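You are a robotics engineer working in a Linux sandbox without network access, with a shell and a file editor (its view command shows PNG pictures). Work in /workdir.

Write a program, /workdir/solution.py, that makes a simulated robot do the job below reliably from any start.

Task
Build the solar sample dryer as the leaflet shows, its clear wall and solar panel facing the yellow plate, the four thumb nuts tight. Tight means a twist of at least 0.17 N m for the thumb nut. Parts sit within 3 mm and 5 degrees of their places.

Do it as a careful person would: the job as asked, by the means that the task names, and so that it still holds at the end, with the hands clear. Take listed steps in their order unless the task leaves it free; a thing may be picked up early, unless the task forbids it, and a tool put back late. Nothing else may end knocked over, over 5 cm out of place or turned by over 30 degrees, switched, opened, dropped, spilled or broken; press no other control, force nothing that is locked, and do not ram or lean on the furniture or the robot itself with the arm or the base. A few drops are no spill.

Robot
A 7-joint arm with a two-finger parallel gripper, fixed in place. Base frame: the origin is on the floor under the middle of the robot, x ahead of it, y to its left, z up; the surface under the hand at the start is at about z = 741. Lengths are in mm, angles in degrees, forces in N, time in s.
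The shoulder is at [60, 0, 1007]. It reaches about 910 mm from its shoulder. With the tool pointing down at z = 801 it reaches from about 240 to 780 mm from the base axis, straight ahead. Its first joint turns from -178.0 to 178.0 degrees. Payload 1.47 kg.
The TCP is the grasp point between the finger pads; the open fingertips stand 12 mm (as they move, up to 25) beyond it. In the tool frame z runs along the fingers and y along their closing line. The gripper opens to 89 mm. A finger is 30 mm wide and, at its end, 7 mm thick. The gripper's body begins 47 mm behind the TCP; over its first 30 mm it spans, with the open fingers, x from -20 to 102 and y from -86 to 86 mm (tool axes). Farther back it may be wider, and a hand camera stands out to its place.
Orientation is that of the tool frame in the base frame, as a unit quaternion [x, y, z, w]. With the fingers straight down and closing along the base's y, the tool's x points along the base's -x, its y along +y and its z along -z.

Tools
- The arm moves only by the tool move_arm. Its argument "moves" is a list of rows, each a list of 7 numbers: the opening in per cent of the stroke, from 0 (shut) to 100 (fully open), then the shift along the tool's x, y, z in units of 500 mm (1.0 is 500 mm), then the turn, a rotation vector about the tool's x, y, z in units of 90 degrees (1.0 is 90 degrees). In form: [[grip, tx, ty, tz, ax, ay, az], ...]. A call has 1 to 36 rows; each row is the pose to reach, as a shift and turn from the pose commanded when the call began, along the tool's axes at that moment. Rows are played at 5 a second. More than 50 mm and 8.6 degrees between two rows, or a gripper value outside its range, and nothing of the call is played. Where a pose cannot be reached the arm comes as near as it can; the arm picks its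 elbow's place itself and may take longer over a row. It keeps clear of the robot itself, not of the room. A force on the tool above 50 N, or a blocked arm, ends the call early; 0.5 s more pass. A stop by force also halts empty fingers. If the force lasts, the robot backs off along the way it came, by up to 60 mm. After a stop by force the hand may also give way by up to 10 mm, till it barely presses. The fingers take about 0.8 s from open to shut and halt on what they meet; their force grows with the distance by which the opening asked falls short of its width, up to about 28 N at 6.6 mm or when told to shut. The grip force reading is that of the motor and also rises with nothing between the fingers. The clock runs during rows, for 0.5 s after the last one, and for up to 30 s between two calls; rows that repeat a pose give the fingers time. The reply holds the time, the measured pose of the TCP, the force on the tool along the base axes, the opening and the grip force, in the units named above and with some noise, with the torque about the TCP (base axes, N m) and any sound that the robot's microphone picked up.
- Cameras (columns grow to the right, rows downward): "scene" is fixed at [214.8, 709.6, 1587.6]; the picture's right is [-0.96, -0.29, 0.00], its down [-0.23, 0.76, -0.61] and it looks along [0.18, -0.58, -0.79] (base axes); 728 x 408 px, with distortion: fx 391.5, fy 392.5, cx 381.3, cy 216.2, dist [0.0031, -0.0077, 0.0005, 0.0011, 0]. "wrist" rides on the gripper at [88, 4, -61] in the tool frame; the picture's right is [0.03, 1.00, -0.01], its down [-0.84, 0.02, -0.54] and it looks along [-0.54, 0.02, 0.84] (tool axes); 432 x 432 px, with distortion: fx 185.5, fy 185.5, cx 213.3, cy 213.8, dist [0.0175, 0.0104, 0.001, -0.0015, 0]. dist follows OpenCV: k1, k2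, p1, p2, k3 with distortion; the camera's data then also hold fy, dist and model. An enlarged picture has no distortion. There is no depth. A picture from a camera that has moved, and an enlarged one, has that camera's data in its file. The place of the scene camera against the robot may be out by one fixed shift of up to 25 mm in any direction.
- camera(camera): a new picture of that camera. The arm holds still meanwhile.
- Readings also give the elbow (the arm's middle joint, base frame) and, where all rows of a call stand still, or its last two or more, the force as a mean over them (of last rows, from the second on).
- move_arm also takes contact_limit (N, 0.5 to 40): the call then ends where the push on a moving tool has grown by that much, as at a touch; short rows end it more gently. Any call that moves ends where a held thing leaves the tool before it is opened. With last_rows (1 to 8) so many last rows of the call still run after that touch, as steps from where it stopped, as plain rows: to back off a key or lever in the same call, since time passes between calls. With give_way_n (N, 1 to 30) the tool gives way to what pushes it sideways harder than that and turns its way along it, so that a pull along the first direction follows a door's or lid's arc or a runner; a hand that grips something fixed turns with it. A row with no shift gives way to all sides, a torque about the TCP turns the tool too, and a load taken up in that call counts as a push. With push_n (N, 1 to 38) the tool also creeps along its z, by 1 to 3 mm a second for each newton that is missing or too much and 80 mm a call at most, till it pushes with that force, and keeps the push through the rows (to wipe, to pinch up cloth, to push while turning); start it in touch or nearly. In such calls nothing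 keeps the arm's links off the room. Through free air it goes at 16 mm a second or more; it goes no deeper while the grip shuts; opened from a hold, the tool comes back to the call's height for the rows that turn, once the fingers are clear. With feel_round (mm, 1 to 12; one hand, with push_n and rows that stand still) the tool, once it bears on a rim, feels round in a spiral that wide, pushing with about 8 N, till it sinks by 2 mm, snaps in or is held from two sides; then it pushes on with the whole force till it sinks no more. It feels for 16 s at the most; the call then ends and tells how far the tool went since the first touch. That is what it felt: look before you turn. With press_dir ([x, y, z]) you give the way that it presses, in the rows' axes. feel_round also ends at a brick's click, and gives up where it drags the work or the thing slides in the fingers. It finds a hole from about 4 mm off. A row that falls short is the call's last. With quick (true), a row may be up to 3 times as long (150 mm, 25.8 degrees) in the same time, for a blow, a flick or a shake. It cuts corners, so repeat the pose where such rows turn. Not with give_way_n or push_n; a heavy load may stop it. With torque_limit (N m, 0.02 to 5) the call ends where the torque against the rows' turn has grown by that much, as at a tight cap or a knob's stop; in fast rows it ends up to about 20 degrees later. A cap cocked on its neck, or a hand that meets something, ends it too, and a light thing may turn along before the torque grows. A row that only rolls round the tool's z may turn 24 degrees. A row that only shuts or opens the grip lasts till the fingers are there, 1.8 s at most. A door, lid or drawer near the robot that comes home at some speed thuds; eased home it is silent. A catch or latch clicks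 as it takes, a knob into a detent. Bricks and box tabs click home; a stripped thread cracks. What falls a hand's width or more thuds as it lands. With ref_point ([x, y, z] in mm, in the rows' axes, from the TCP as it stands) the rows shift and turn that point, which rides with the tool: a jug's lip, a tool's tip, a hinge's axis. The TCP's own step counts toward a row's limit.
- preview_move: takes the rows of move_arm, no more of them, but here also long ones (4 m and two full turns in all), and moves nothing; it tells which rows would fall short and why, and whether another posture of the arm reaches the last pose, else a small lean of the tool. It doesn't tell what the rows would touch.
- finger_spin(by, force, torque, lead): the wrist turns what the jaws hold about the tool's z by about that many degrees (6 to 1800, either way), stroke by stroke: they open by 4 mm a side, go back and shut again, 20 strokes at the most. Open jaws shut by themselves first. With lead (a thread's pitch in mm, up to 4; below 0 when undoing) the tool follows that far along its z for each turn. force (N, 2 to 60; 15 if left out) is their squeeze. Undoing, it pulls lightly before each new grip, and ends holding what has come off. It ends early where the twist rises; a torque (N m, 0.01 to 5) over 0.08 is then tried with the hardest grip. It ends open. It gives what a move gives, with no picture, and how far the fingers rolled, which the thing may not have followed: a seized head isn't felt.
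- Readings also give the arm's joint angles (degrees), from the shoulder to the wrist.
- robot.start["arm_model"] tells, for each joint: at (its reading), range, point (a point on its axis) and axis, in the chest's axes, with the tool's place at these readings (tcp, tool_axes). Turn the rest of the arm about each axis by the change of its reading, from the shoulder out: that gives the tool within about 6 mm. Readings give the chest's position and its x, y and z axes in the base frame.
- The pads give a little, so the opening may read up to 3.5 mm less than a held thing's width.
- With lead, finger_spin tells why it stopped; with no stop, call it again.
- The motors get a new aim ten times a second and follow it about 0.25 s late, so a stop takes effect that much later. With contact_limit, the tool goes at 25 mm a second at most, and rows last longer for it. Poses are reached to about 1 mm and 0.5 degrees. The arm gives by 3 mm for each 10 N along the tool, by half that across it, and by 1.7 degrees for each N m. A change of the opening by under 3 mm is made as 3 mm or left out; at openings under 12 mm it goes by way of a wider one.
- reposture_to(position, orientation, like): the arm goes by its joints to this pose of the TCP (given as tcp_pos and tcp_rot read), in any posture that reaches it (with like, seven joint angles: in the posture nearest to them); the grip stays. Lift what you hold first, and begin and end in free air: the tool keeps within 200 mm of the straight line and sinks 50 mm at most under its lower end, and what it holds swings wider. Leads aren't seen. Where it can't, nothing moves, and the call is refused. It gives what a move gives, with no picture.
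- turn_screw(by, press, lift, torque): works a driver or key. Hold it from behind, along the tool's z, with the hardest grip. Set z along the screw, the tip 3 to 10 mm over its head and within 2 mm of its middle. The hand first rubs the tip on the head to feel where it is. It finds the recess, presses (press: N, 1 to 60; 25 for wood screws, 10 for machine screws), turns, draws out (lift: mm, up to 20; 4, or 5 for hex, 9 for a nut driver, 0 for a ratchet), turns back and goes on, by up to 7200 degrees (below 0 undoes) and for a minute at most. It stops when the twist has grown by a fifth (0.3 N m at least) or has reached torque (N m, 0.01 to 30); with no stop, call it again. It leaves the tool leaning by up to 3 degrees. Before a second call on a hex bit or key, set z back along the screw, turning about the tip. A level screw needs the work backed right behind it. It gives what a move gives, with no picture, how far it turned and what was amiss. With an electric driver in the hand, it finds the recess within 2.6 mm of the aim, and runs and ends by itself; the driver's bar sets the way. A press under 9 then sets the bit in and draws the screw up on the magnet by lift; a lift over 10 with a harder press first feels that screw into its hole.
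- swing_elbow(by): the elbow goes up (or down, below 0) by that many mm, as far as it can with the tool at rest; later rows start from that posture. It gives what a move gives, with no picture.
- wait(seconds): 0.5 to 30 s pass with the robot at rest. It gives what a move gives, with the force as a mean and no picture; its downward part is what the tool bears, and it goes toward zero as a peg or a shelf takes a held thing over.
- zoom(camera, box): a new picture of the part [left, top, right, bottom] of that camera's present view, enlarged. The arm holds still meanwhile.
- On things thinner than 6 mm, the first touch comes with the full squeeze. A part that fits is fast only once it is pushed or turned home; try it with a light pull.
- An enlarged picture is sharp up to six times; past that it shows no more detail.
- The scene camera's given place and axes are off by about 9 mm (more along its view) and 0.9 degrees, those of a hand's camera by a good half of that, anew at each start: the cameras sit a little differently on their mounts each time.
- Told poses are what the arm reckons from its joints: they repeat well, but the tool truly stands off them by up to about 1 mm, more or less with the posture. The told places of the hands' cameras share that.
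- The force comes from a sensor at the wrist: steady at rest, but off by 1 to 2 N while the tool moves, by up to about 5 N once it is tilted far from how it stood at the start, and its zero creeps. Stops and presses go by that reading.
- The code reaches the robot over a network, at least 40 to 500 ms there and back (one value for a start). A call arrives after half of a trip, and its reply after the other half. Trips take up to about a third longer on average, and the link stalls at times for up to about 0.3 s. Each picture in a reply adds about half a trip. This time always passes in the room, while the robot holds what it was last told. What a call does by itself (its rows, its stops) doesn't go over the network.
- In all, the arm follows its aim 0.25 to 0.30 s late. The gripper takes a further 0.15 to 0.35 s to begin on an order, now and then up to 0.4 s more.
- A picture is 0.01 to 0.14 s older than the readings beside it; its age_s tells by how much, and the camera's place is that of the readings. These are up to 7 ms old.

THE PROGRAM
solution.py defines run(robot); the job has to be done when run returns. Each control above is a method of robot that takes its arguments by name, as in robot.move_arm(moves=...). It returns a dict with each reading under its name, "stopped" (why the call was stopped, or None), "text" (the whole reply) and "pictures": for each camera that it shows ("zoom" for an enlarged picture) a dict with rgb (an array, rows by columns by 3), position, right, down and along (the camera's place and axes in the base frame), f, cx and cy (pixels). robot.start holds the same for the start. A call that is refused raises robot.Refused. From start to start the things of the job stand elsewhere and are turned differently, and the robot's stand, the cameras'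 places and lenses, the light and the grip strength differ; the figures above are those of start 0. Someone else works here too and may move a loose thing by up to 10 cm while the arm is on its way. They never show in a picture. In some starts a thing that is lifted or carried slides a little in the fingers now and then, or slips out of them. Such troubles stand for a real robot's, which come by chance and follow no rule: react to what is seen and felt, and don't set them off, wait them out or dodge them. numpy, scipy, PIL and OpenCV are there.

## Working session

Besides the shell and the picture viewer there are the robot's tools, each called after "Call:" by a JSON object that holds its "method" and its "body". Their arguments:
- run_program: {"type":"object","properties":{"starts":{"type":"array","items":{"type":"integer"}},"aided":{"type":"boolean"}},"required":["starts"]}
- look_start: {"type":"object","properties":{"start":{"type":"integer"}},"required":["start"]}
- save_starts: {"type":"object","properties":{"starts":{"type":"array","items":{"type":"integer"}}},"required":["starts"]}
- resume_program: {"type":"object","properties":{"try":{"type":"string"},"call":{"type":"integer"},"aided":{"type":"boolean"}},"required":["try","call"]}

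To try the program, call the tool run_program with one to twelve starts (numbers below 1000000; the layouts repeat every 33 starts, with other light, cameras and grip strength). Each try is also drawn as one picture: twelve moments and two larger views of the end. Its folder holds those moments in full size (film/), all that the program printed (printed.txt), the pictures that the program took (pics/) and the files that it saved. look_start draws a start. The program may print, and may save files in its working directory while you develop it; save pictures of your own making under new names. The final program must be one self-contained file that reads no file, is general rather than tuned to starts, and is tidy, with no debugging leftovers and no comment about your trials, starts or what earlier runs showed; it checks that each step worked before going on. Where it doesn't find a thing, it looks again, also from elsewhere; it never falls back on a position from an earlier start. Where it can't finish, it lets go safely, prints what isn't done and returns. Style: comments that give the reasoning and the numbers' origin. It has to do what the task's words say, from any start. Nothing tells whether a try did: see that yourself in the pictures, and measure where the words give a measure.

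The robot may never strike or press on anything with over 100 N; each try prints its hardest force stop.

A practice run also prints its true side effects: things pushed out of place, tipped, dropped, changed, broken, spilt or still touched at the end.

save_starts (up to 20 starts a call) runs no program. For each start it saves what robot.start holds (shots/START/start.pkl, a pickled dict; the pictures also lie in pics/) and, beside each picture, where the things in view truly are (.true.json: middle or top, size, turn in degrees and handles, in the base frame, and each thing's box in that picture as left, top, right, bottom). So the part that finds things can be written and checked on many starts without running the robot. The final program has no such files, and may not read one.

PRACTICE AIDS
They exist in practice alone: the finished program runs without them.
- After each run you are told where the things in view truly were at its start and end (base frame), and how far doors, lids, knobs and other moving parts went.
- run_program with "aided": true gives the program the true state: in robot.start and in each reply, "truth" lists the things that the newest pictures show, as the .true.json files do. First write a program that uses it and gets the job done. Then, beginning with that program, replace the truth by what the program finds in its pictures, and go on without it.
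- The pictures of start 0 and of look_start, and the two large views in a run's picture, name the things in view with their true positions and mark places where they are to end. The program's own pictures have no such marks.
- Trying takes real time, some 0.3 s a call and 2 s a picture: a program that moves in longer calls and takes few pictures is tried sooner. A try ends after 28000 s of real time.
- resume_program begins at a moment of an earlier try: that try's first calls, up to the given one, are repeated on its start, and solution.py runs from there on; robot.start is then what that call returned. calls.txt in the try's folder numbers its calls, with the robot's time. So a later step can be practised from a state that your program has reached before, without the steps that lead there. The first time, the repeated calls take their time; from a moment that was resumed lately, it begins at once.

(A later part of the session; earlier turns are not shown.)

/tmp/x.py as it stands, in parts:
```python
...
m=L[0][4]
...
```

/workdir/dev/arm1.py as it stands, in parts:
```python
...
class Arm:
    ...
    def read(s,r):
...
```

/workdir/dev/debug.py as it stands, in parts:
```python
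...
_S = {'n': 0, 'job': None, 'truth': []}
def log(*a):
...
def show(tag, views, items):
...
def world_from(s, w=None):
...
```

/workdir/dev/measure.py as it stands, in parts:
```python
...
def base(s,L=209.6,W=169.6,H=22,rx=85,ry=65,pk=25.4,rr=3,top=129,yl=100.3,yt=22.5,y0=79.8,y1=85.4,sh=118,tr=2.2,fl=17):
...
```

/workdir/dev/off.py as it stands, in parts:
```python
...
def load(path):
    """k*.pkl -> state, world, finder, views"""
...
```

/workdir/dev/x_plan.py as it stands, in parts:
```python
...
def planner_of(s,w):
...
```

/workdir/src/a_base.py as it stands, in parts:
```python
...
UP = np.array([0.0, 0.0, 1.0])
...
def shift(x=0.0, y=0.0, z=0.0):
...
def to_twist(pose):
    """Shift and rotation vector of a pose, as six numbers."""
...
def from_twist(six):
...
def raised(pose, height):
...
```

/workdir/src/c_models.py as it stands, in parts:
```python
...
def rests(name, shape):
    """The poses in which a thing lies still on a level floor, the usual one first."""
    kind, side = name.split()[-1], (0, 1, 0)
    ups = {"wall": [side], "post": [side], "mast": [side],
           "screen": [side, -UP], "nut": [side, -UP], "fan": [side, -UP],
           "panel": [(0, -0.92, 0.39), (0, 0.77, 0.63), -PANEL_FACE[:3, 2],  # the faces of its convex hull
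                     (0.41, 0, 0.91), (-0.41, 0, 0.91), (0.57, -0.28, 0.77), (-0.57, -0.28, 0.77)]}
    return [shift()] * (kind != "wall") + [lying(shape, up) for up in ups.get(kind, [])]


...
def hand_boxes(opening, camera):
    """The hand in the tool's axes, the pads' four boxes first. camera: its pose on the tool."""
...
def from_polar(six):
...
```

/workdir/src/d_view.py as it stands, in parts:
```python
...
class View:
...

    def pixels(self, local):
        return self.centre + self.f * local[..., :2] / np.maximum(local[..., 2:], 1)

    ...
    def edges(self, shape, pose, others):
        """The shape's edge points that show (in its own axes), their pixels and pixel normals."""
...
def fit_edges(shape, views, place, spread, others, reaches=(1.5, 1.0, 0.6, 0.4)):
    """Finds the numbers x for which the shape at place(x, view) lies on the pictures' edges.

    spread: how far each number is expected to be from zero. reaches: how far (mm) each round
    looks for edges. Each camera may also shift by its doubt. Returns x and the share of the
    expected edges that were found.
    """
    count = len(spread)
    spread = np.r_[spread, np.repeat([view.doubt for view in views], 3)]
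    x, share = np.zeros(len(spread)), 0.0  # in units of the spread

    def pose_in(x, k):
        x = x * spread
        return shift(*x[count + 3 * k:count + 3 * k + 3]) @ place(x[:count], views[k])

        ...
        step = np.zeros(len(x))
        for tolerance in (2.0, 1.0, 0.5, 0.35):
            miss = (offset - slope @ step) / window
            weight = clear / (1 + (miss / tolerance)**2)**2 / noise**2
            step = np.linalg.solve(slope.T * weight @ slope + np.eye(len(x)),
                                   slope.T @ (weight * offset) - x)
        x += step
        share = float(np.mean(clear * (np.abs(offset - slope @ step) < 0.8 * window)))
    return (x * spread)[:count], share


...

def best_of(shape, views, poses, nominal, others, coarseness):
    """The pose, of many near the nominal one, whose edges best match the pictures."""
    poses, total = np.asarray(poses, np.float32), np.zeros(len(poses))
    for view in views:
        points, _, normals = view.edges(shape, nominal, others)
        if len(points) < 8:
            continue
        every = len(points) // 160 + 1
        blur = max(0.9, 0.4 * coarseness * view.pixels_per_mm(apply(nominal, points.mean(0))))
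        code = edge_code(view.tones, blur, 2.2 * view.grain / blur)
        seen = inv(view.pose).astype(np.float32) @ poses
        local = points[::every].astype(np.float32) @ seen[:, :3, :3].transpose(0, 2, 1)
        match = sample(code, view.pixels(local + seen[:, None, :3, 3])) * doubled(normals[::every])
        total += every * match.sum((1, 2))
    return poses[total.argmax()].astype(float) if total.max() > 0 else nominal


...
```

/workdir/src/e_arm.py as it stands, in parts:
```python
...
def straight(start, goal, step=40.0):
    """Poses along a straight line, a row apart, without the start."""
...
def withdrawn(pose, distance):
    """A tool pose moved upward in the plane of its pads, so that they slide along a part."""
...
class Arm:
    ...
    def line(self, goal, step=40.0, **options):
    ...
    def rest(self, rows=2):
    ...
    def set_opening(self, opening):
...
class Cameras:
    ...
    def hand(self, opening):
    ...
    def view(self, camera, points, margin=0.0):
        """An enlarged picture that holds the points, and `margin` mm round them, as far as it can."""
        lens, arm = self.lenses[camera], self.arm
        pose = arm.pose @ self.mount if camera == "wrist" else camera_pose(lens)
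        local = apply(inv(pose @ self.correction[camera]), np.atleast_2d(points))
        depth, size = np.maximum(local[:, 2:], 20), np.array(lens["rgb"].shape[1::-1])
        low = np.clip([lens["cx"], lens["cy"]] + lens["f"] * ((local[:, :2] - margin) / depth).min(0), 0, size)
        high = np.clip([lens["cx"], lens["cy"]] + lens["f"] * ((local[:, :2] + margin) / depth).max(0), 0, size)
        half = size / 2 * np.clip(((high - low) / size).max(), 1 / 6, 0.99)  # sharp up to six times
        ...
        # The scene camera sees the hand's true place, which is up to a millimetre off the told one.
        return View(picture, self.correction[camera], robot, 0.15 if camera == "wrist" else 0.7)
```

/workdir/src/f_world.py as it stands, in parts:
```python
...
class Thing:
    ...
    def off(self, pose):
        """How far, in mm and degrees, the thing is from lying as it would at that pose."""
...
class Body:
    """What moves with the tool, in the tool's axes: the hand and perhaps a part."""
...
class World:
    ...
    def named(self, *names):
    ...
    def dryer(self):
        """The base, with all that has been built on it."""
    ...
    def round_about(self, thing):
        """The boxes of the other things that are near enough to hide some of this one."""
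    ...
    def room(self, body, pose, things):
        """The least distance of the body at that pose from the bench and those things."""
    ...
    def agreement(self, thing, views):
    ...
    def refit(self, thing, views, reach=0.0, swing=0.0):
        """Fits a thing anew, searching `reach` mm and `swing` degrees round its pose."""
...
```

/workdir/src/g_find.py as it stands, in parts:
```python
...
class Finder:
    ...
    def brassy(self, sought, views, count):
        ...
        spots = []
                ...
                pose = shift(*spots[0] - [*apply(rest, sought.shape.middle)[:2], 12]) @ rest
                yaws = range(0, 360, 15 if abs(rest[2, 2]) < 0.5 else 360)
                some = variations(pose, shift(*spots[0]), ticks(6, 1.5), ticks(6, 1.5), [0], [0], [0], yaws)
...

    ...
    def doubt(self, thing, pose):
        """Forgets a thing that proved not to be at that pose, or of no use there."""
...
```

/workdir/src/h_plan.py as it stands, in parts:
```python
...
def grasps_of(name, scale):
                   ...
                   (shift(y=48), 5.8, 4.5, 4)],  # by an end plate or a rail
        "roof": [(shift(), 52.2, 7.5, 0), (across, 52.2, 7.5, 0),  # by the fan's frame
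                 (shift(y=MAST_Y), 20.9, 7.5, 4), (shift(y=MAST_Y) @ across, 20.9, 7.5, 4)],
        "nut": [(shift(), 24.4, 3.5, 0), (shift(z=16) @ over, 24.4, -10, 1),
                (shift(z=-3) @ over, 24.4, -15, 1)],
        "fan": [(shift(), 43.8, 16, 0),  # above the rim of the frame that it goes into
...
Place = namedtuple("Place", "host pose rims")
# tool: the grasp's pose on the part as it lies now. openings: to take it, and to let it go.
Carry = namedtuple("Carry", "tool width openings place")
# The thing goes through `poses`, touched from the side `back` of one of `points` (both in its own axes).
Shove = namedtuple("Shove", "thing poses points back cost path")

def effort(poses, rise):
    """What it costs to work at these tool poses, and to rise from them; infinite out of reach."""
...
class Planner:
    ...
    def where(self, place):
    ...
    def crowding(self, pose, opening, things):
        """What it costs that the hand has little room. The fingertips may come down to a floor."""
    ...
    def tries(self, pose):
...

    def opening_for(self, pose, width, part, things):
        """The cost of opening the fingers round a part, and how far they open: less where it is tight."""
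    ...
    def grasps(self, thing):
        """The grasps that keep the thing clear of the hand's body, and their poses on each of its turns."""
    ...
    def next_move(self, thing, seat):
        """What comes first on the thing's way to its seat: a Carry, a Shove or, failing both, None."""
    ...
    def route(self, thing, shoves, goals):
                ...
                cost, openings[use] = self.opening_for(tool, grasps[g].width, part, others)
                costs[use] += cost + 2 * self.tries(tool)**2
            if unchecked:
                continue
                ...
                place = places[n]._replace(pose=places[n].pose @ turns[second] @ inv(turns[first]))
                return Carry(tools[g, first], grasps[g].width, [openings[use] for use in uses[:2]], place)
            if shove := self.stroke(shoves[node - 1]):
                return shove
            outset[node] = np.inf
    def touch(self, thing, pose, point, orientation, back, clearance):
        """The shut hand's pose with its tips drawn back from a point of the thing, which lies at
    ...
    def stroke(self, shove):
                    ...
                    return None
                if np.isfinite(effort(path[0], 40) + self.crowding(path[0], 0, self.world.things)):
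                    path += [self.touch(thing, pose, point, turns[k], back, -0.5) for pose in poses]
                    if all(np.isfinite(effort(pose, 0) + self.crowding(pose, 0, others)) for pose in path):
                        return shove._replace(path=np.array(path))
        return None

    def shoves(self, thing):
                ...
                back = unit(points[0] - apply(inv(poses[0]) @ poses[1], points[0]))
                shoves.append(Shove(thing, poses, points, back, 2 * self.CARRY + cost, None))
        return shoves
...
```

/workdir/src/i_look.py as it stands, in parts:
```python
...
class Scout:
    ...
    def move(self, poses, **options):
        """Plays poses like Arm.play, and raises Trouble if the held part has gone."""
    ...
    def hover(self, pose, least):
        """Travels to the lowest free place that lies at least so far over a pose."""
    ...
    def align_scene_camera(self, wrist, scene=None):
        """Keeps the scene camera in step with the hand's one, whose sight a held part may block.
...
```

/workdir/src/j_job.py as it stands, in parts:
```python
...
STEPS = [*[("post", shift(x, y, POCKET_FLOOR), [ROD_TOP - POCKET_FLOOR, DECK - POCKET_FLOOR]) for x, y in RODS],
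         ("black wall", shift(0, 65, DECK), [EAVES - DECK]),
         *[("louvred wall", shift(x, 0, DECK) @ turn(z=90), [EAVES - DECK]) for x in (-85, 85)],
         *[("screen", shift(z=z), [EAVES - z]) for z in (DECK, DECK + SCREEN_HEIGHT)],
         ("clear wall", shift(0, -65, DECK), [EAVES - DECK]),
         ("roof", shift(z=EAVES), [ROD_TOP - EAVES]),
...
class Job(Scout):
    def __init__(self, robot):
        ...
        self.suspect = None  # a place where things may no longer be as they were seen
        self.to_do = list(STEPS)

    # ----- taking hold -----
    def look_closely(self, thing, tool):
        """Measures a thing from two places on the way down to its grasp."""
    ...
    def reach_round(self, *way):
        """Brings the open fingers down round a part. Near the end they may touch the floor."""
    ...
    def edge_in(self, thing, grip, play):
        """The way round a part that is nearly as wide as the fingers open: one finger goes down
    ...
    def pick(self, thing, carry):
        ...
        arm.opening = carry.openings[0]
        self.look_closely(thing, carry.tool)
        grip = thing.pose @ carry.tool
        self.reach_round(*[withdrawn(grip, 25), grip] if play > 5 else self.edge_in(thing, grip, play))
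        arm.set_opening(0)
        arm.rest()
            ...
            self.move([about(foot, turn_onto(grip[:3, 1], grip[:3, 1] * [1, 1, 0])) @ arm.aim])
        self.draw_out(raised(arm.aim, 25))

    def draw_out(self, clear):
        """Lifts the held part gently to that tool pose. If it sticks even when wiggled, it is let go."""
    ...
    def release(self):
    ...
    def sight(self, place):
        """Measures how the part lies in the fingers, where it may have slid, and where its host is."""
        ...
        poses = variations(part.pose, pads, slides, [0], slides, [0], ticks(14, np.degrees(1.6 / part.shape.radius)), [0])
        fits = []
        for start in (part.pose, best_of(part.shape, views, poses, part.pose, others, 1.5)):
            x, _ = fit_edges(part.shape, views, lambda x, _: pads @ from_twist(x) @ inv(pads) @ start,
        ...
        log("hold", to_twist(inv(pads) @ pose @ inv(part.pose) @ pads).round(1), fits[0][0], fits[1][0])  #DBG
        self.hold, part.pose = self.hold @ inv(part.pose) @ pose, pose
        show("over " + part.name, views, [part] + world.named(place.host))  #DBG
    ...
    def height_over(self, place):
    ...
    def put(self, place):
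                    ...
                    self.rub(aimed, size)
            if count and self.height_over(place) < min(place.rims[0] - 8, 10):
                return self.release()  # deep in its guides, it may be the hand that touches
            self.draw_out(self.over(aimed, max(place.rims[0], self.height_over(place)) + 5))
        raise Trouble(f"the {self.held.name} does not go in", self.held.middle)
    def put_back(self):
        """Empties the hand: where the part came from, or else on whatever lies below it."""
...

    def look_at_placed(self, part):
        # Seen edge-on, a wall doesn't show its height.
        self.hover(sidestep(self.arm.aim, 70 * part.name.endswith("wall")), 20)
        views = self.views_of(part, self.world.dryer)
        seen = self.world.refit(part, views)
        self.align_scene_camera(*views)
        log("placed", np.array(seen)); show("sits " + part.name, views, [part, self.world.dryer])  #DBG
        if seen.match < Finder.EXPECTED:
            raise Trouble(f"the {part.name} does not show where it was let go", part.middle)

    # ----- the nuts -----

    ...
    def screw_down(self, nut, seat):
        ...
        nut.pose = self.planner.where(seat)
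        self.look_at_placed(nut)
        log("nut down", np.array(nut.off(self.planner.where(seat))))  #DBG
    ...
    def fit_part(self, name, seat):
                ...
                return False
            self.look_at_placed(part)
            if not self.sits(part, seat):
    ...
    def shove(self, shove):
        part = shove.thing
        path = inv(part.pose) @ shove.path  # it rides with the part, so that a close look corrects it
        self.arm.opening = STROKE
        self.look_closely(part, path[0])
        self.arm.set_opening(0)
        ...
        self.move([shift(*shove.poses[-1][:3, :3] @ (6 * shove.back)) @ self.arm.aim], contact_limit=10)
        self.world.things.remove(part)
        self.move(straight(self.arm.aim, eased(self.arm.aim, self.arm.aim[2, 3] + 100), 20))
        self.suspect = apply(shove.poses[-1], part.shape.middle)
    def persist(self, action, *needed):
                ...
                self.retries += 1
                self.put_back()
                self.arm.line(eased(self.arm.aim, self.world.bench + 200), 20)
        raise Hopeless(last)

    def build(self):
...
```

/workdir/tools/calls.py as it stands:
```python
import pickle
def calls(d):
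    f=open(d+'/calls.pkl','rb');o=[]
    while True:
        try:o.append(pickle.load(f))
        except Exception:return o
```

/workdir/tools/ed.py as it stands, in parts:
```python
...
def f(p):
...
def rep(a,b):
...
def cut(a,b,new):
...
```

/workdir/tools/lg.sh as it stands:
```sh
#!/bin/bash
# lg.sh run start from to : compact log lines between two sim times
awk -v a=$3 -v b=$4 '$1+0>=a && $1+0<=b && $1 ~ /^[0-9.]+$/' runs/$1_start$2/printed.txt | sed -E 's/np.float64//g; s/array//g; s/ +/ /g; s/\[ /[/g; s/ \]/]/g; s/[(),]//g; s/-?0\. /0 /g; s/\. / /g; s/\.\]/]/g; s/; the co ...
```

```bash
cd /workdir && cat > dev/x_met.py <<'EOF'
"""x_met.py dir time: which boxes of the hand are nearest to things at the stop after that time"""
exec(open('dev/off.py').read())
d=sys.argv[1];T=float(sys.argv[2]);C=pickle.load(open(d+'/checkpoints.pkl','rb'));s=[s for s in C if s['time']<=T][-1];w=world_from(s)
pose=from_polar(eval(sys.argv[3]))@shift(*eval(sys.argv[4]));op=float(sys.argv[5])
print(pose[:3,3])
for k,b in enumerate(hand_boxes(op,s['mount']@s['corr']['wrist'])):
    r=[(round(w.room(Body([b]),pose,[t]),1),t.name) for t in w.things]
    if min(r)[0]<15:print(k,b[0][:3,3].round(),b[1].round(),min(r),round(w.room(Body([b]),pose,[]),1))
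EOF
python dev/x_met.py runs/028_start109 636 "[-49,531,762,0,0,62]" "[-.6,.6,-6.4]" 63.4; python dev/x_met.py runs/028_start112 1071 "[7,237,766,6,-8,37]" "[-4.6,0,-28]" 38.8; sed -n 125,183p src/c_models.py; d=runs/028_start109; python tools/mont.py v/m1.png 3 0.5 $d/d051* $d/d052* $d/d053*; awk '$2>630 && $2<639' $d/calls.txt | cut -c1-200
```

```text
[ 408.02 -399.98  768.4 ]
0 [  0. -35.   0.] [15.  4. 18.] (np.float64(8.5), 'roof') 18.9
1 [ 0. 35.  0.] [15.  4. 18.] (np.float64(6.1), 'roof') 18.9
2 [  0. -35.  18.] [12.  4.  2.] (np.float64(8.6), 'roof') 16.4
3 [ 0. 35. 18.] [12.  4.  2.] (np.float64(6.1), 'roof') 16.4
5 [  0.  39. -13.] [10.  6. 12.] (np.float64(14.6), 'roof') 30.0
[295.53  28.73 794.37]
14 [ 92.   0. -69.] [15. 15. 16.] (np.float64(-1.1), 'base') 30.0
    boxes = [box(x, (s * y[0], s * y[1]), z) for x, y, z in fingers for s in (-1, 1)]
    return boxes + [box(42, 104, (-80, -47)), box(76, 108, (-150, -80)), box(84, 84, (-250, -150)),
                    box((-66, -30), 50, (-140, -80)),  # the cable box on the back of the hand
                    box(30, 30, (-32, -1), camera), box((30, 95), 16, (-140, -85))]


def posture(poses):
    """Joint angles that reach a pose, or many, with the elbow straight up; and the wrist's place."""
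    x, y, z, tcp = np.moveaxis(poses[..., :3, :], -1, 0)
    fore = unit((tcp - SHOULDER) * [1, 1, 0])
    for _ in range(7):  # the wrist's place and the forearm's direction depend on each other
        aside = unit(fore - z * dot(fore, z)[..., None])
        wrist = tcp - SHOULDER - WRIST_BEHIND * z - WRIST_ASIDE * aside
        d = np.clip(np.linalg.norm(wrist, axis=-1), 100, UPPER_ARM + FOREARM - 0.01)
        bend = np.degrees(np.arccos((d * d - UPPER_ARM**2 - FOREARM**2) / (2 * UPPER_ARM * FOREARM)))
        lift = np.degrees(np.arccos((UPPER_ARM**2 + d * d - FOREARM**2) / (2 * UPPER_ARM * d)))
        j2, j4 = angle_between(wrist, UP) - lift - UPPER_CRANK, bend + UPPER_CRANK + FORE_CRANK
        out, slope = unit(wrist * [1, 1, 0]), np.radians(j2 + j4)[..., None]
        fore = unit(0.5 * fore + out * np.sin(slope) + UP * np.cos(slope))
    hinge, side = unit(np.cross(fore, z)), np.cross(UP, out)
    j5 = heading([dot(side, hinge), dot(np.cross(side, hinge), fore)])
    j7 = heading([dot(aside, x), -dot(aside, y)])
    return np.array([heading(wrist.T).T, j2, 0 * j2, j4, j5, angle_between(fore, z), j7]), SHOULDER + wrist


def strain(poses):
    """Zero for a comfortable pose, one at the edge of what the arm can do, more beyond it."""
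    (_, j2, _, j4, j5, j6, j7), wrist = posture(poses)
    span = np.linalg.norm(wrist - SHOULDER, axis=-1)
    return np.max([0 * span, (span - 590) / 55, (j4 - 160) / 17, (abs(j7) - 125) / 45,
                   (abs(j5) - 70) / 50, (22 - j6) / 14,
                   (-45 - j2) / 25], 0)  # leaning far back, the elbow nears the camera's pole


def to_polar(pose):
    """Bearing and distance from joint 1, height, the tool's tilt (two numbers) and its roll.

    A straight line in these numbers goes round the robot and never through the roll's end stop.
    """
    offset = pose[:3, 3] - SHOULDER
    local = turn(x=180) @ turn(z=-heading(offset)) @ pose
    tilt = unit(np.cross(UP, local[:3, 2])) * angle_between(UP, local[:3, 2])
    roll = heading((turn(*-tilt) @ local)[:3, 0])
    return np.array([heading(offset), np.hypot(*offset[:2]), pose[2, 3], *tilt[:2], roll])


def from_polar(six):
    bearing, distance, height, tilt_x, tilt_y, roll = six
    return pointing_down(at_bearing(bearing, distance, height), bearing) @ turn(tilt_x, tilt_y) @ turn(z=roll)


def at_bearing(bearing, distance, height):
    return apply(shift(*SHOULDER[:2]) @ turn(z=bearing), [distance, 0, height])


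def bearing_of(point):
    return heading(point - SHOULDER), np.hypot(*(point - SHOULDER)[:2])


322 630.4 s move_arm
323 630.7 s zoom
324 633.0 s move_arm
325 633.3 s zoom
326 636.3 s move_arm
327 637.5 s move_arm
```

View /workdir/v/m1.png

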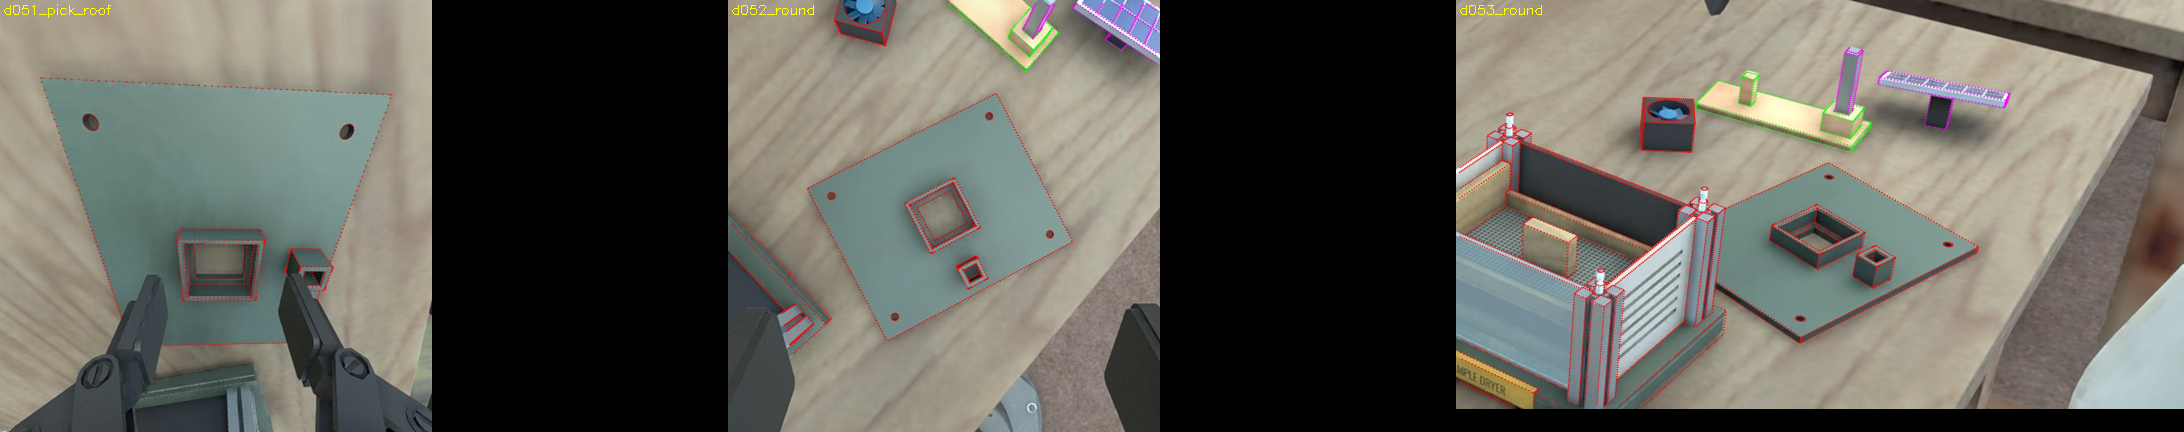

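```bash
cd /workdir && grep -n "fit_edges" src/*.py dev/t_survey.py dev/x_plan.py | cut -c1-170; sed -n 246,261p src/d_view.py; cat dev/x_plan.py
```

```text
src/d_view.py:164:def fit_edges(shape, views, place, spread, others, reaches=(1.5, 1.0, 0.6, 0.4)):
src/f_world.py:127:        x, _ = fit_edges(thing.shape, views, place, spread, self.round_about(thing), reaches)
src/i_look.py:168:        x, share = fit_edges(base.shape, views, lambda x, view: place(first + x, view), spread, [], (2.5, 1.5, 1, 0.6, 0.4))
src/i_look.py:191:            x, share = fit_edges(shape, views, lambda x, _: frame @ from_twist(x) @ inv(frame) @ start, spread,
src/i_look.py:219:            x, share = fit_edges(dryer.shape, [scene], lambda x, _: shift(*x) @ dryer.pose, (1, 1, 1),
src/j_job.py:138:            x, _ = fit_edges(part.shape, views, lambda x, _: pads @ from_twist(x) @ inv(pads) @ start,
src/j_job.py:156:        x, share = fit_edges(pin, views, lambda x, _: base.pose @ foot @ from_twist(x),
        match = sample(code, view.pixels(local + seen[:, None, :3, 3])) * doubled(normals[::every])
        total += every * match.sum((1, 2))
    return poses[total.argmax()].astype(float) if total.max() > 0 else nominal


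def variations(pose, frame, *ticks):
    """The pose moved by every combination of six lists of shifts and turns in that frame."""
    twists = np.array(list(itertools.product(*ticks)), float)
    return frame @ from_twists(twists[:, :3], twists[:, 3:]) @ (inv(frame) @ pose)


def ticks(limit, step):
    count = int(round(limit / step))
    return np.arange(-count, count + 1) * step


exec(open('dev/off.py').read())
class Cam:
    def __init__(s,st):s.m=st['mount']@st['corr']['wrist']
    def hand(s,o):return hand_boxes(o,s.m)
def planner_of(s,w):
    P=Planner(w,Cam(s));P.ground=s['ground'];n,p,r=STEPS[s['done']];return P,n,Place('base',scaled(p,w.scale),[x*w.scale for x in r])
if __name__=='__main__':
  for k in sys.argv[1:]:
    s,w,F,V=load(glob.glob('runs/%s_start%s/k%s_*.pkl'%tuple(k.split(':')))[0]);F.take_stock(V,True)
    P,n,seat=planner_of(s,w)
    if n not in w.missing():
        s['things']=[(t.name,t.pose) for t in w.things];pickle.dump(s,open('data/c_%s.pkl'%k.replace(':','_'),'wb'))
        m=P.next_move(w.named(n)[-1],seat);print(k,type(m).__name__)
```

```bash
cd /workdir && PYTHONPATH=tools python - <<'EOF'
from ed import *
f('src/d_view.py')
rep('''    looks for edges. Each camera may also shift by its doubt. Returns x and the share of the
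    expected edges that were found.
''','''    looks for edges. Each camera may also shift by its doubt. Returns x, the share of the
    expected edges that were found, and the views with their cameras shifted.
''')
rep('''    return (x * spread)[:count], share
''','''    x, offsets = np.split(x * spread, [count])
    return x, share, [view.shifted(-offset) for view, offset in zip(views, offsets.reshape(-1, 3))]
''')
rep('''    def pixels(self, local):
''','''    def shifted(self, offset):
        view = copy.copy(self)
        view.pose = shift(*offset) @ self.pose
        return view

    def pixels(self, local):
''')
rep('''def best_of(shape,''','''def likelier(shape, views, expected, other, frame, spread, others):
    """Fits a shape from two poses, moving it in that frame, and returns a match and a pose.

    Where two cameras look the same way, an offset between them mimics a shift along their line
    of sight. So the other pose has to match clearly better than the expected one.
    """
    fits = []
    for start in (expected, other):
        def place(x, _):
            return frame @ from_twist(x) @ inv(frame) @ start

        x, _, shifted = fit_edges(shape, views, place, spread, others)
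        fits.append((agreement(shape, place(x, None), shifted, others).match, place(x, None)))
    _S["fits"] = fits  #DBG
    return fits[int(fits[1][0] > fits[0][0] + 0.05)]


def best_of(shape,''')
f('src/f_world.py')
rep("x, _ = fit_edges(thing.shape","x, _, _ = fit_edges(thing.shape")
f('src/i_look.py')
rep("x, share = fit_edges(base.shape","x, share, _ = fit_edges(base.shape")
rep("x, share = fit_edges(shape","x, share, _ = fit_edges(shape")
rep("x, share = fit_edges(dryer.shape","x, share, _ = fit_edges(dryer.shape")
f('src/e_arm.py')
rep('''0.15 if camera == "wrist" else 0.7)''','''0.15 if camera == "wrist" else 1.0)''')
f('src/j_job.py')
rep("x, share = fit_edges(pin","x, share, _ = fit_edges(pin")
cut('''        fits = []
        for start in (part.pose, best_of''','''        self.hold, part.pose = self.hold @ inv(part.pose) @ pose, pose''','''        slid = best_of(part.shape, views, poses, part.pose, others, 1.5)
        match, pose = likelier(part.shape, views, part.pose, slid, pads, (1, 0.3, 1, 0.3, 1.5, 0.3), others)
        log("hold", to_twist(inv(pads) @ pose @ inv(part.pose) @ pads).round(1), _S["fits"][0][0], _S["fits"][1][0], to_twist(inv(pads) @ _S["fits"][1][1] @ inv(part.pose) @ pads).round(1)[[0, 2, 4]])  #DBG
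''')
rep('''    def look_at_placed(self, part):
''','''    def look_at_placed(self, part, seat):
''')
rep('''        seen = self.world.refit(part, views)
        self.align_scene_camera(*views)
        log("placed", np.array(seen)); show("sits " + part.name, views, [part, self.world.dryer])  #DBG
        if seen.match < Finder.EXPECTED:
''','''        self.world.refit(part, views)
        match, part.pose = likelier(part.shape, views, self.planner.where(seat), part.pose, shift(*part.middle),
                                    (0.7, 0.7, 0.5, 1, 1, 1.5), self.world.round_about(part))
        self.align_scene_camera(*views)
        log("placed", _S["fits"][0][0], _S["fits"][1][0], np.array(part.off(_S["fits"][1][1]))); show("sits " + part.name, views, [part, self.world.dryer])  #DBG
        if match < Finder.EXPECTED:
''')
rep("self.look_at_placed(nut)","self.look_at_placed(nut, seat)")
rep("self.look_at_placed(part)","self.look_at_placed(part, seat)")
rep('''            if count and self.height_over(place) < min(place.rims[0] - 8, 10):
                return self.release()  # deep in its guides, it may be the hand that touches
''','''            # Deep in its guides it can be left to sink: it may have slid unseen, or the hand may touch.
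            if (count or place.rims[-1] > 40) and self.height_over(place) < min(place.rims[0] - 8, 10):
                return self.release()
''')
rep('''        self.look_closely(thing, carry.tool)
        grip = thing.pose @ carry.tool
        self.reach_round(*[withdrawn(grip, 25), grip] if play > 5 else self.edge_in(thing, grip, play))
''','''        self.look_closely(thing, carry.tool @ shift(z=-carry.setback))
        grip = thing.pose @ carry.tool
        above = withdrawn(grip @ shift(z=-carry.setback), 25)
        self.way_out = [above] if carry.setback else []
        self.reach_round(*[above, grip] if play > 5 else self.edge_in(thing, grip, play))
''')
rep('''        self.draw_out(raised(arm.aim, 25))
''','''        self.draw_out(raised(arm.aim @ shift(z=-carry.setback), 25))
        self.way_out = []
''')
rep('''        self.to_do = list(STEPS)
''','''        self.way_out = []  # from under an overhang, for when a pick goes wrong
        self.to_do = list(STEPS)
''')
rep('''                self.put_back()
                self.arm.line(''','''                self.put_back()
                while self.way_out:
                    self.arm.line(self.way_out.pop(), 9)
                self.arm.line(''')
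f('src/h_plan.py')
rep('''# tool: the grasp's pose on the part as it lies now. openings: to take it, and to let it go.
Carry = namedtuple("Carry", "tool width openings place")''','''# tool: the grasp's pose on the part as it lies now. openings: to take it, and to let it go.
Carry = namedtuple("Carry", "tool width openings setback place")''')
rep('''    def opening_for(self''','''    def setback(self, pose, opening):
        """How far back along the tool the hand has to come down to a pose, as the roof overhangs
        the walls; infinite if there is no way."""
        for back in (0, 25, 50, 75):
            above = withdrawn(pose @ shift(z=-back), 25)
            way = straight(pose, above, 13) + straight(above, raised(above, 100), 13)
            if all(self.world.room(self.hand(opening), p, [self.world.dryer]) > (3 if back else 1) for p in way):
                return back
        return np.inf

    def opening_for(self''')
rep('''                costs[use] += cost + 2 * self.tries(tool)**2
''','''                if np.isfinite(cost) and (back := self.setback(tool, openings[use])):
                    cost += back / 10 if n < len(starts) else np.inf
                costs[use] += cost + 2 * self.tries(tool)**2
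''')
rep('''                return Carry(tools[g, first], grasps[g].width, [openings[use] for use in uses[:2]], place)
''','''                return Carry(tools[g, first], grasps[g].width, [openings[use] for use in uses[:2]],
                             self.setback(thing.pose @ tools[g, first], openings[uses[0]]), place)
''')
rep('''                if np.isfinite(effort(path[0], 40) + self.crowding(path[0], 0, self.world.things)):
''','''                if (np.isfinite(effort(path[0], 40) + self.crowding(path[0], 0, self.world.things))
                        and not self.setback(path[0], 0)):
''')
rep('''"roof": [(shift(), 52.2, 7.5, 0), (across, 52.2, 7.5, 0),  # by the fan's frame''','''"roof": [(across, 52.2, 7.5, 0), (shift(), 52.2, 7.5, 2),  # by the fan's frame''')
f('src/c_models.py')
rep('''"screen": [side, -UP], "nut": [side, -UP], "fan": [side, -UP],
''','''"screen": [side, -UP], "fan": [side, -UP],
           "nut": [side, -UP, (0, 0.64, 0.77)],  # the last on the edges of its collar and its wheel
''')
f('src/g_find.py')
rep("15 if abs(rest[2, 2]) < 0.5 else 360","15 if abs(rest[2, 2]) < 0.9 else 360")
EOF
cat tools/ed.py; sed -n '/def sight/,/return views/p' src/j_job.py; time python dev/x_plan.py 028:100:02 028:112:04 028:112:05 2>&1 | cut -c1-250
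```

```text
"""from ed import *; f('src/x.py'); rep(a,b); cut(a,b,new) replaces from a up to (not including) b. Saves at once."""
_p=None
def f(p):
    global _p;_p=p
def rep(a,b):
    t=open(_p).read();assert t.count(a)>=1,('missing',a);assert t.count(a)==1,('twice',a);open(_p,'w').write(t.replace(a,b))
def cut(a,b,new):
    t=open(_p).read();i=t.index(a);j=t.index(b,i+1) if b else len(t);open(_p,'w').write(t[:i]+new+t[j:])
    def sight(self, place):
        """Measures how the part lies in the fingers, where it may have slid, and where its host is."""
        part, world, arm = self.held, self.world, self.arm
        part.pose = arm.pose @ self.hold
        views = self.views_of(part, world.named(place.host)[0] if place.host else None)
        self.move([arm.aim])  # a fresh reading of the grip
        pads = part.pose @ inv(self.hold) @ shift(z=fingertip(arm.width) - 10)
        others, slides = world.round_about(part), ticks(18, 1.5)
        poses = variations(part.pose, pads, slides, [0], slides, [0], ticks(14, np.degrees(1.6 / part.shape.radius)), [0])
        slid = best_of(part.shape, views, poses, part.pose, others, 1.5)
        match, pose = likelier(part.shape, views, part.pose, slid, pads, (1, 0.3, 1, 0.3, 1.5, 0.3), others)
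        log("hold", to_twist(inv(pads) @ pose @ inv(part.pose) @ pads).round(1), _S["fits"][0][0], _S["fits"][1][0], to_twist(inv(pads) @ _S["fits"][1][1] @ inv(part.pose) @ pads).round(1)[[0, 2, 4]])  #DBG
        self.hold, part.pose = self.hold @ inv(part.pose) @ pose, pose
        show("over " + part.name, views, [part] + world.named(place.host))  #DBG
        if match < Finder.EXPECTED:
            raise Trouble(f"the {part.name} lies askew in the fingers", part.middle)
        return views
   0.0 found nut [(array([430., 370., 773.]), 90, array([0.57, 2.47]))]
   0.0 plan nut [(1, 10, np.float64(2.7), array([ 49., 506., 784., -37., -26., 125.])), (12, 10, np.float64(1.8), array([ 45., 580., 888., -45.,  -0., -90.]))]
   0.0 plan nut [(10, 11, np.float64(1.9), array([ 51., 514., 784., -45.,  -1., -44.])), (12, 11, np.float64(2.9), array([ 42., 574., 887.,  49.,  26., -62.]))]
   0.0 plan nut [(2, 11, np.float64(1.1), array([ 52., 469., 786., -28., -21., -52.])), (12, 11, np.float64(2.9), array([ 42., 574., 887.,  49.,  26., -62.]))]
   0.0 plan nut [(8, 47, np.float64(1.8), array([ 50., 535., 791., -28., -20., -54.])), (12, 47, np.float64(3.5), array([ 42., 571., 882.,  49.,  25., -63.]))]
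   0.0 plan nut [(6, 47, np.float64(1.8), array([ 50., 552., 791., -29., -20., -55.])), (12, 47, np.float64(3.5), array([ 42., 571., 882.,  49.,  25., -63.]))]
   0.0 plan nut [(11, 11, np.float64(1.9), array([ 56., 498., 784., -45.,  -4., -39.])), (12, 11, np.float64(2.9), array([ 42., 574., 887.,  49.,  26., -62.]))]
   0.0 plan nut [(9, 47, np.float64(1.8), array([ 55., 541., 791., -27., -23., -49.])), (12, 47, np.float64(3.5), array([ 42., 571., 882.,  49.,  25., -63.]))]
   0.0 plan nut [(7, 47, np.float64(2.0), array([ 53., 579., 791., -27., -22., -51.])), (12, 47, np.float64(3.5), array([ 42., 571., 882.,  49.,  25., -63.]))]
   0.0 plan nut [(5, 45, np.float64(1.6), array([ 50., 603., 792., -23., -16., -55.])), (12, 45, np.float64(4.3), array([ 42., 580., 881.,  62.,  -3., -93.]))]
   0.0 plan nut [(4, 35, np.float64(7.3), array([ 48., 564., 790., -37., -25., 124.])), (12, 35, np.float64(2.4), array([ 45., 580., 884., -45.,  -1., -89.]))]
028:100:02 Shove
   0.0 plan nut [(0, 0, np.float64(0.2), array([ 38., 484., 764.,   0.,   0.,  -8.])), (17, 0, np.float64(0.1), array([ 11., 354., 885.,   0.,  -0.,   2.]))]
028:112:04 Carry
   0.0 found nut [(array([447., 297., 744.]), 40, array([0.76, 6.  ]))]
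   0.0 plan nut [(0, 20, np.float64(0.9), array([ 36., 490., 768.,  17.,   8.,  29.])), (15, 20, np.float64(1.3), array([-14., 378., 887., -21.,  28.,  37.]))]
028:112:05 Carry
real	6m52.008s
user	6m56.383s
sys	0m1.088s
```

```bash
cd /workdir && PYTHONPATH=tools python - <<'EOF'
from ed import *
f('src/h_plan.py')
rep('''        "nut": [(shift(), 24.4, 3.5, 0), (shift(z=16) @ over, 24.4, -10, 1),
                (shift(z=-3) @ over, 24.4, -15, 1)],''','''        "nut": [(shift(), 24.4, 3.5, 0), (shift(z=16) @ over, 24.4, -10, 1),
                (shift(z=-3) @ over, 24.4, -15, 1), *[(shift(z=z) @ over, 24.4, -10, 4) for z in (-5, 21)]],''')
rep('''"thing poses points back cost path")''','''"thing poses points back cost path setback", defaults=(None, 0))''')
rep('''                if (np.isfinite(effort(path[0], 40) + self.crowding(path[0], 0, self.world.things))
                        and not self.setback(path[0], 0)):
''','''                if np.isfinite(effort(path[0], 40) + self.crowding(path[0], 0, self.world.things)):
''')
rep('''                    if all(np.isfinite(effort(pose, 0) + self.crowding(pose, 0, others)) for pose in path):
                        return shove._replace(path=np.array(path))
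''','''                    if (all(np.isfinite(effort(pose, 0) + self.crowding(pose, 0, others)) for pose in path)
                            and np.isfinite(setback := max(self.setback(path[0], 0), self.setback(path[-1], 0)))):
                        return shove._replace(path=np.array(path), setback=setback)
''')
rep("2 * self.CARRY + cost, None))","2 * self.CARRY + cost))")
f('src/j_job.py')
cut('''        self.look_closely(part, path[0])''','''        self.world.things.remove(part)
        self.move(straight''','''        self.look_closely(part, path[0] @ back)
        self.arm.set_opening(0)
        self.hover(part.pose @ path[0] @ back, 20)
        self.way_out = [self.arm.aim] if shove.setback else []
        self.reach_round(part.pose @ path[0])
        self.move(list(part.pose @ path), contact_limit=10)
        log("shoved", part.name, self.arm.force, self.arm.reply["stopped"])  #DBG
        clear = shift(*shove.poses[-1][:3, :3] @ (6 * shove.back)) @ self.arm.aim
        self.move([clear, clear @ back], contact_limit=10)
        self.way_out = []
''')
rep('''        part = shove.thing
''','''        part, back = shove.thing, shift(z=-shove.setback)
''')
EOF
cat > dev/x_plan2.py <<'EOF'
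"""x_plan2.py data/c_X.pkl : plan only, with profile"""
__name__='x'
exec(open('dev/x_plan.py').read())
import cProfile,pstats
s=pickle.load(open(sys.argv[1],'rb'));w=world_from(s);P,n,seat=planner_of(s,w);t=w.named(n)[-1]
print((inv(w.dryer.pose)@t.pose)[:3].round(2))
pr=cProfile.Profile();pr.enable();m=P.next_move(t,seat);pr.disable()
print(type(m).__name__,m and m.setback,m and getattr(m,'thing',t).name)
pstats.Stats(pr).sort_stats('cumtime').print_stats(9)
EOF
timeout 550 python dev/x_plan2.py data/c_028_100_02.pkl | cut -c1-330 | sed 's/np.float64//g; s/array//g'
```

```text
[[ -0.5    0.    -0.87 -89.4 ]
 [ -0.87  -0.     0.5    1.81]
 [ -0.     1.     0.    31.4 ]]
   0.0 plan nut [(1, 10, (2.7), ([ 49., 506., 784., -37., -26., 125.])), (12, 10, (1.8), ([ 45., 580., 888., -45.,  -0., -90.]))]
Shove 25 nut
         11888526 function calls (11888514 primitive calls) in 52.274 seconds

   Ordered by: cumulative time
   List reduced from 248 to 9 due to restriction <9>

   ncalls  tottime  percall  cumtime  percall filename:lineno(function)
        1    0.001    0.001   52.274   52.274 all:1564(next_move)
        1    0.114    0.114   51.638   51.638 all:1576(route)
     8816    1.291    0.000   37.548    0.004 all:998(room)
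    21883    1.629    0.000   36.974    0.002 all:164(distances)
        1    0.039    0.039   36.073   36.073 all:1644(stroke)
    21883    5.318    0.000   35.158    0.002 all:157(box_distances)
     2667    0.045    0.000   34.958    0.013 all:1480(crowding)
   857384   22.039    0.000   22.039    0.000 {method 'reduce' of 'numpy.ufunc' objects}
    22050    0.027    0.000   13.868    0.001 {method 'max' of 'numpy.nd' objects}
```

```bash
cd /workdir && python tools/build.py resume=028_start100:913 last=13 max_troubles=6
```

```text
try 028_start100 call 410 time 911.6 done 12
2429 lines
```

Call:
{"method": "resume_program", "body": {"try": "028_start100", "call": 410, "aided": true}}

```text
start 100: the program ran to its end; ended at 1983 s after 336 calls; force stops 0; side effects: none; picture: runs/029_start100/film.png
truly, at the start (base frame, mm): dryer base middle [493.0, 299.0, 802.0], turned -45.0 degrees; grooved post middle [380.0, 151.0, 786.0], turned 140.0 degrees; grooved post middle [463.0, 106.0, 786.0], turned -150.0 degrees; grooved post middle [619.0, 199.0, 786.0], turned 27.0 degrees; grooved post middle [420.0, 77.0, 786.0], turned -44.0 degrees; louvred wall middle [354.0, 460.0, 787.0], turned -47.0 degrees; louvred wall middle [379.0, 483.0, 787.0], turned -47.0 degrees; clear wall middle [403.0, 506.0, 787.0], turned -47.0 degrees; black wall middle [428.0, 530.0, 787.0], turned -47.0 degrees; drying screen middle [247.0, 341.0, 759.0], turned -35.0 degrees; drying screen middle [122.0, 504.0, 759.0], turned -136.0 degrees; dryer roof middle [592.0, 1.0, 754.0], turned 138.0 degrees; dryer fan middle [773.0, 186.0, 755.0], turned 40.0 degrees; square mast middle [772.0, -67.0, 782.0], turned -47.0 degrees; solar panel middle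 [780.0, 72.0, 763.0], turned -92.0 degrees; thumb nut middle [351.0, 380.0, 748.0], turned -112.0 degrees
truly, at the end (base frame, mm): dryer base middle [493.0, 299.0, 802.0], turned -45.0 degrees; grooved post middle [480.0, 398.0, 802.0], turned 136.0 degrees; grooved post middle [393.0, 312.0, 802.0], turned -135.0 degrees; grooved post middle [592.0, 284.0, 802.0], turned 45.0 degrees; grooved post middle [505.0, 198.0, 802.0], turned -46.0 degrees; louvred wall middle [437.0, 355.0, 804.0], turned -135.0 degrees; clear wall middle [449.0, 256.0, 804.0], turned 134.0 degrees; black wall middle [537.0, 341.0, 804.0], turned 134.0 degrees; drying screen middle [493.0, 299.0, 780.0], turned -46.0 degrees; drying screen middle [493.0, 299.0, 816.0], turned 134.0 degrees; dryer roof middle [493.0, 299.0, 859.0], turned -45.0 degrees; dryer fan middle [773.0, 186.0, 755.0], turned 40.0 degrees; square mast middle [772.0, -67.0, 782.0], turned -47.0 degrees; solar panel middle [780.0, 72.0, 763.0], turned -92.0 degrees; thumb nut middle [419.0, 380.0, 748.0], turned 37.0 degrees; thumb nut middle [480.0, 399.0, 859.0], turned -42.0 degrees
```

```bash
cd /workdir; bash tools/lg.sh 029 100 900 2000 130 | grep -vE "keep|host|align|look|repost" | cut -c1-130 | head -90
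```

```text
 911.6 STEP nut
 923.0 found nut [[430 370 773] 90 [0.56 3.35]]
 923.0 plan nut [1 11 1.2 [49 506 785 -29 -20 -55] 12 11 2.9 [42 573 887 49 25 -62]]
 972.9 shoved nut [-0.2 0.1 -0.3] None
 994.8 found nut [[430 370 773] 90 [0.53 3.18]]
 994.8 plan nut [1 11 1.2 [49 506 786 -29 -20 -55] 12 11 2.9 [42 573 887 49 26 -62]]
1044.6 shoved nut [-0.3 -0.1 -0.3] None
1062.7 found nut [[430 370 773] 90 [0.55 3.16]]
1062.7 plan nut [1 11 1.2 [49 506 785 -29 -20 -55] 12 11 2.9 [42 574 887 49 26 -62]]
1062.7 plan nut [10 11 1.9 [51 515 784 -45 -1 -43] 12 11 2.9 [42 574 887 49 26 -62]]
1062.7 plan nut [2 11 1.1 [52 470 785 -27 -22 -52] 12 11 2.9 [42 574 887 49 26 -62]]
1062.7 plan nut [8 47 1.8 [50 535 791 -28 -21 -54] 12 47 3.5 [42 571 882 49 25 -63]]
1062.7 plan nut [6 47 1.8 [50 552 791 -28 -20 -54] 12 47 3.5 [42 571 882 49 25 -63]]
1062.7 plan nut [11 11 1.9 [56 499 784 -45 -5 -39] 12 11 2.9 [42 574 887 49 26 -62]]
1062.7 plan nut [9 47 1.8 [55 542 791 -26 -23 -49] 12 47 3.5 [42 571 882 49 25 -63]]
1062.7 plan nut [7 47 2.0 [53 579 791 -27 -22 -51] 12 47 3.5 [42 571 882 49 25 -63]]
1062.7 plan nut [5 45 1.6 [50 603 791 -23 -16 -54] 12 45 4.3 [42 580 880 62 -3 -93]]
1111.1 shoved nut [-0.7 -0.3 0.2] None
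1130.2 found nut [[417 381 748] 0 [0.91 4.39]]
1130.2 plan nut [2 4 0.7 [48 440 773 -18 8 -113] 3 4 0.4 [43 582 889 17 -11 58]]
1173.1 met [-1.91 1.24 -8.17 -0.08 -0.04 0.12] [-0.1 -0.5 0.9] stopped in row 1: the force on the tool changed by as much as was a
1174.4 met [-1.94 0.99 -8.29 -0.08 -0.04 0.12] [-0.5 -0.4 0.9] stopped in row 1: the force on the tool changed by as much as was a
1174.4 TROUBLE the fingers met something
1188.3 plan nut [2 4 0.7 [48 440 773 -18 8 -113] 3 4 0.4 [43 582 889 17 -11 58]]
1230.4 met [-1.66 1.07 -8.36 -0.08 -0.03 0.11] [-0.3 -0.2 1.2] stopped in row 1: the force on the tool changed by as much as was a
1231.6 met [-1.67 0.94 -8.42 -0.08 -0.03 0.11] [-0.4 -0.2 1] stopped in row 1: the force on the tool changed by as much as was ask
1231.6 TROUBLE the fingers met something
1245.4 plan nut [2 4 0.7 [48 440 773 -18 8 -113] 3 4 0.4 [43 583 889 17 -11 59]]
1245.4 plan nut [1 37 5.2 [49 489 769 -35 -5 -82] 3 37 1.7 [42 580 886 35 -2 87]]
1290.3 shoved rack [-0.4 0 -0.1] stopped in row 4: the force on the tool changed by as much as was asked; the commanded pose now l
1304.6 found rack [[391 495 752] 0 [0.96 5.89]]
1304.6 plan nut [2 17 0.7 [48 440 773 -18 8 -113] 3 17 0.4 [43 582 889 17 -11 58]]
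1304.6 plan nut [1 37 5.4 [49 489 769 -35 -5 -82] 3 37 1.7 [42 580 886 35 -2 87]]
1348.5 shoved rack [-1.8 -1.4 0.7] stopped in row 5: the force on the tool changed by as much as was asked; the commanded pose now
1362.8 found rack [[391 495 752] 0 [0.95 5.89]]
1362.8 plan nut [2 4 0.7 [48 440 773 -18 8 -113] 3 4 0.4 [43 582 889 17 -11 58]]
1362.8 plan nut [1 37 5.3 [49 489 769 -35 -5 -82] 3 37 1.7 [42 580 886 35 -2 87]]
1408.0 shoved rack [-0.2 -1.4 0.6] stopped in row 4: the force on the tool changed by as much as was asked; the commanded pose now
1423.3 found rack [[391 495 752] 0 [0.94 5.91]]
1423.3 plan nut [2 2 0.3 [53 461 772 -8 -7 -49] 5 2 0.1 [43 582 889 0 -10 -1]]
1423.3 plan nut [4 4 0.8 [48 441 773 -18 8 -113] 5 4 0.4 [43 582 889 17 -11 58]]
1423.3 plan nut [1 37 4.8 [50 482 769 -22 27 -141] 5 37 1.7 [42 580 886 35 -2 87]]
1423.3 plan nut [3 37 5.2 [49 489 769 -35 -5 -82] 5 37 1.7 [42 580 886 35 -2 87]]
1468.5 shoved rack [0.1 -0.9 0.2] stopped in row 4: the force on the tool changed by as much as was asked; the commanded pose now 
1483.8 found rack [[391 495 752] 0 [0.94 5.92]]
1483.8 plan nut [2 2 0.3 [53 462 772 -8 -7 -49] 5 2 0.1 [43 582 889 0 -10 -1]]
1483.8 plan nut [4 4 0.8 [48 441 773 -18 8 -113] 5 4 0.4 [43 582 889 17 -11 58]]
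1483.8 plan nut [1 37 5.0 [50 482 769 -22 27 -141] 5 37 1.7 [42 580 886 35 -2 87]]
1483.8 plan nut [3 37 5.2 [49 490 769 -35 -5 -82] 5 37 1.7 [42 580 886 35 -2 87]]
1527.3 shoved rack [-0.9 0.9 2.5] stopped in row 4: the force on the tool changed by as much as was asked; the commanded pose now 
1537.4 true up [1.82 0.43]
1538.4 trued [0.64 0.12]
1547.9 found rack [[391 495 752] 0 [0.95 5.85]]
1547.9 plan nut [2 2 0.3 [53 462 772 -3 -9 -19] 5 2 0.1 [43 582 888 0 -10 -1]]
1547.9 plan nut [4 4 0.8 [48 441 773 -18 8 -113] 5 4 0.4 [43 582 889 17 -10 58]]
1547.9 plan nut [1 37 5.0 [50 482 769 -22 27 -141] 5 37 1.7 [42 580 886 35 -2 87]]
1547.9 plan nut [3 37 5.3 [49 490 769 -35 -5 -82] 5 37 1.7 [42 580 886 35 -2 87]]
1592.1 shoved rack [0.2 -1.5 3.1] stopped in row 5: the force on the tool changed by as much as was asked; the commanded pose now 
1606.6 found rack [[391 495 752] 0 [0.95 5.85]]
1606.6 plan nut [2 15 0.3 [53 462 772 -3 -9 -19] 5 15 0.1 [43 582 888 0 -10 -1]]
1606.6 plan nut [4 4 0.8 [48 441 773 -18 8 -113] 5 4 0.4 [43 582 889 17 -11 58]]
1606.6 plan nut [1 37 5.0 [50 482 769 -22 27 -141] 5 37 1.7 [42 580 886 35 -2 87]]
1606.6 plan nut [3 37 5.3 [49 490 769 -35 -5 -82] 5 37 1.7 [42 580 886 35 -2 87]]
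1651.2 shoved rack [0.4 -2.5 0.6] stopped in row 4: the force on the tool changed by as much as was asked; the commanded pose now 
1665.6 found rack [[391 495 752] 0 [0.94 5.88]]
1665.6 plan nut [2 2 0.3 [53 462 772 -3 -9 -19] 5 2 0.1 [43 582 888 0 -10 -1]]
1665.6 plan nut [4 4 0.8 [48 441 773 -18 8 -113] 5 4 0.4 [43 582 889 17 -10 58]]
1665.6 plan nut [1 37 5.0 [50 482 769 -22 27 -141] 5 37 1.7 [42 580 886 35 -2 87]]
1665.6 plan nut [3 37 5.2 [49 490 769 -35 -5 -82] 5 37 1.7 [42 580 886 35 -2 87]]
1710.0 shoved rack [0.6 -2.8 1] stopped in row 5: the force on the tool changed by as much as was asked; the commanded pose now li
1724.5 found rack [[391 495 752] 0 [0.95 5.89]]
1724.5 plan nut [2 2 0.3 [53 462 772 -3 -9 -19] 5 2 0.1 [43 582 888 0 -10 -1]]
1724.5 plan nut [4 17 0.8 [48 441 773 -18 8 -113] 5 17 0.4 [43 582 889 17 -10 58]]
1724.5 plan nut [1 37 5.0 [50 482 769 -22 27 -141] 5 37 1.7 [42 580 886 35 -2 87]]
1724.5 plan nut [3 37 5.3 [49 490 769 -35 -5 -82] 5 37 1.7 [42 580 886 35 -2 87]]
1724.5 plan nut [0 2 0.6 [34 390 772 7 7 133] 18 2 0.1 [43 582 888 0 -10 -1]]
1770.2 width 22.8 23.01 [-0.26 -0.19 0.36]
1782.1 hold [-0.1 0 0 0 -0.1 0] 0.82 0.82 [-0.1 0 -0.1]
1782.1 pin [0.13 -0.62 0.01 -0.18 -0.78 0] 0.52
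1786.1 down [-0.2 0.2 1 0.2 -0.1 -0.3] [0.2 -0.4 0.2]
1788.9 hold [0.1 0 0 0 -0.1 -0] 0.77 0.77 [0.1 0 -0.1]
1793.6 down [0.3 0.5 1.3 0.1 -0.1 -0.1] [0.9 0.1 0.8]
1796.4 hold [0 0 0 0 -0.1 -0] 0.78 0.78 [0 0 -0.1]
1803.8 placed 0.86 0.88 [0.53 0.19]
1803.8 sits nut [0.1 -0.5 0 0 0.3 0] 0.55 0.27
1872.3 spin None 1060.0 [0.11 -0.04 0] []
1933.1 spin None 900.0 [0.12 -0.02 -0.01] []
1977.6 spin the twist at the wrist rose to the torque asked for 401.0 [0.1 -0.01 0] []
1982.0 placed 0.86 0.86 [0.13 0.05]
1982.0 nut down [0.59 0.09]
```

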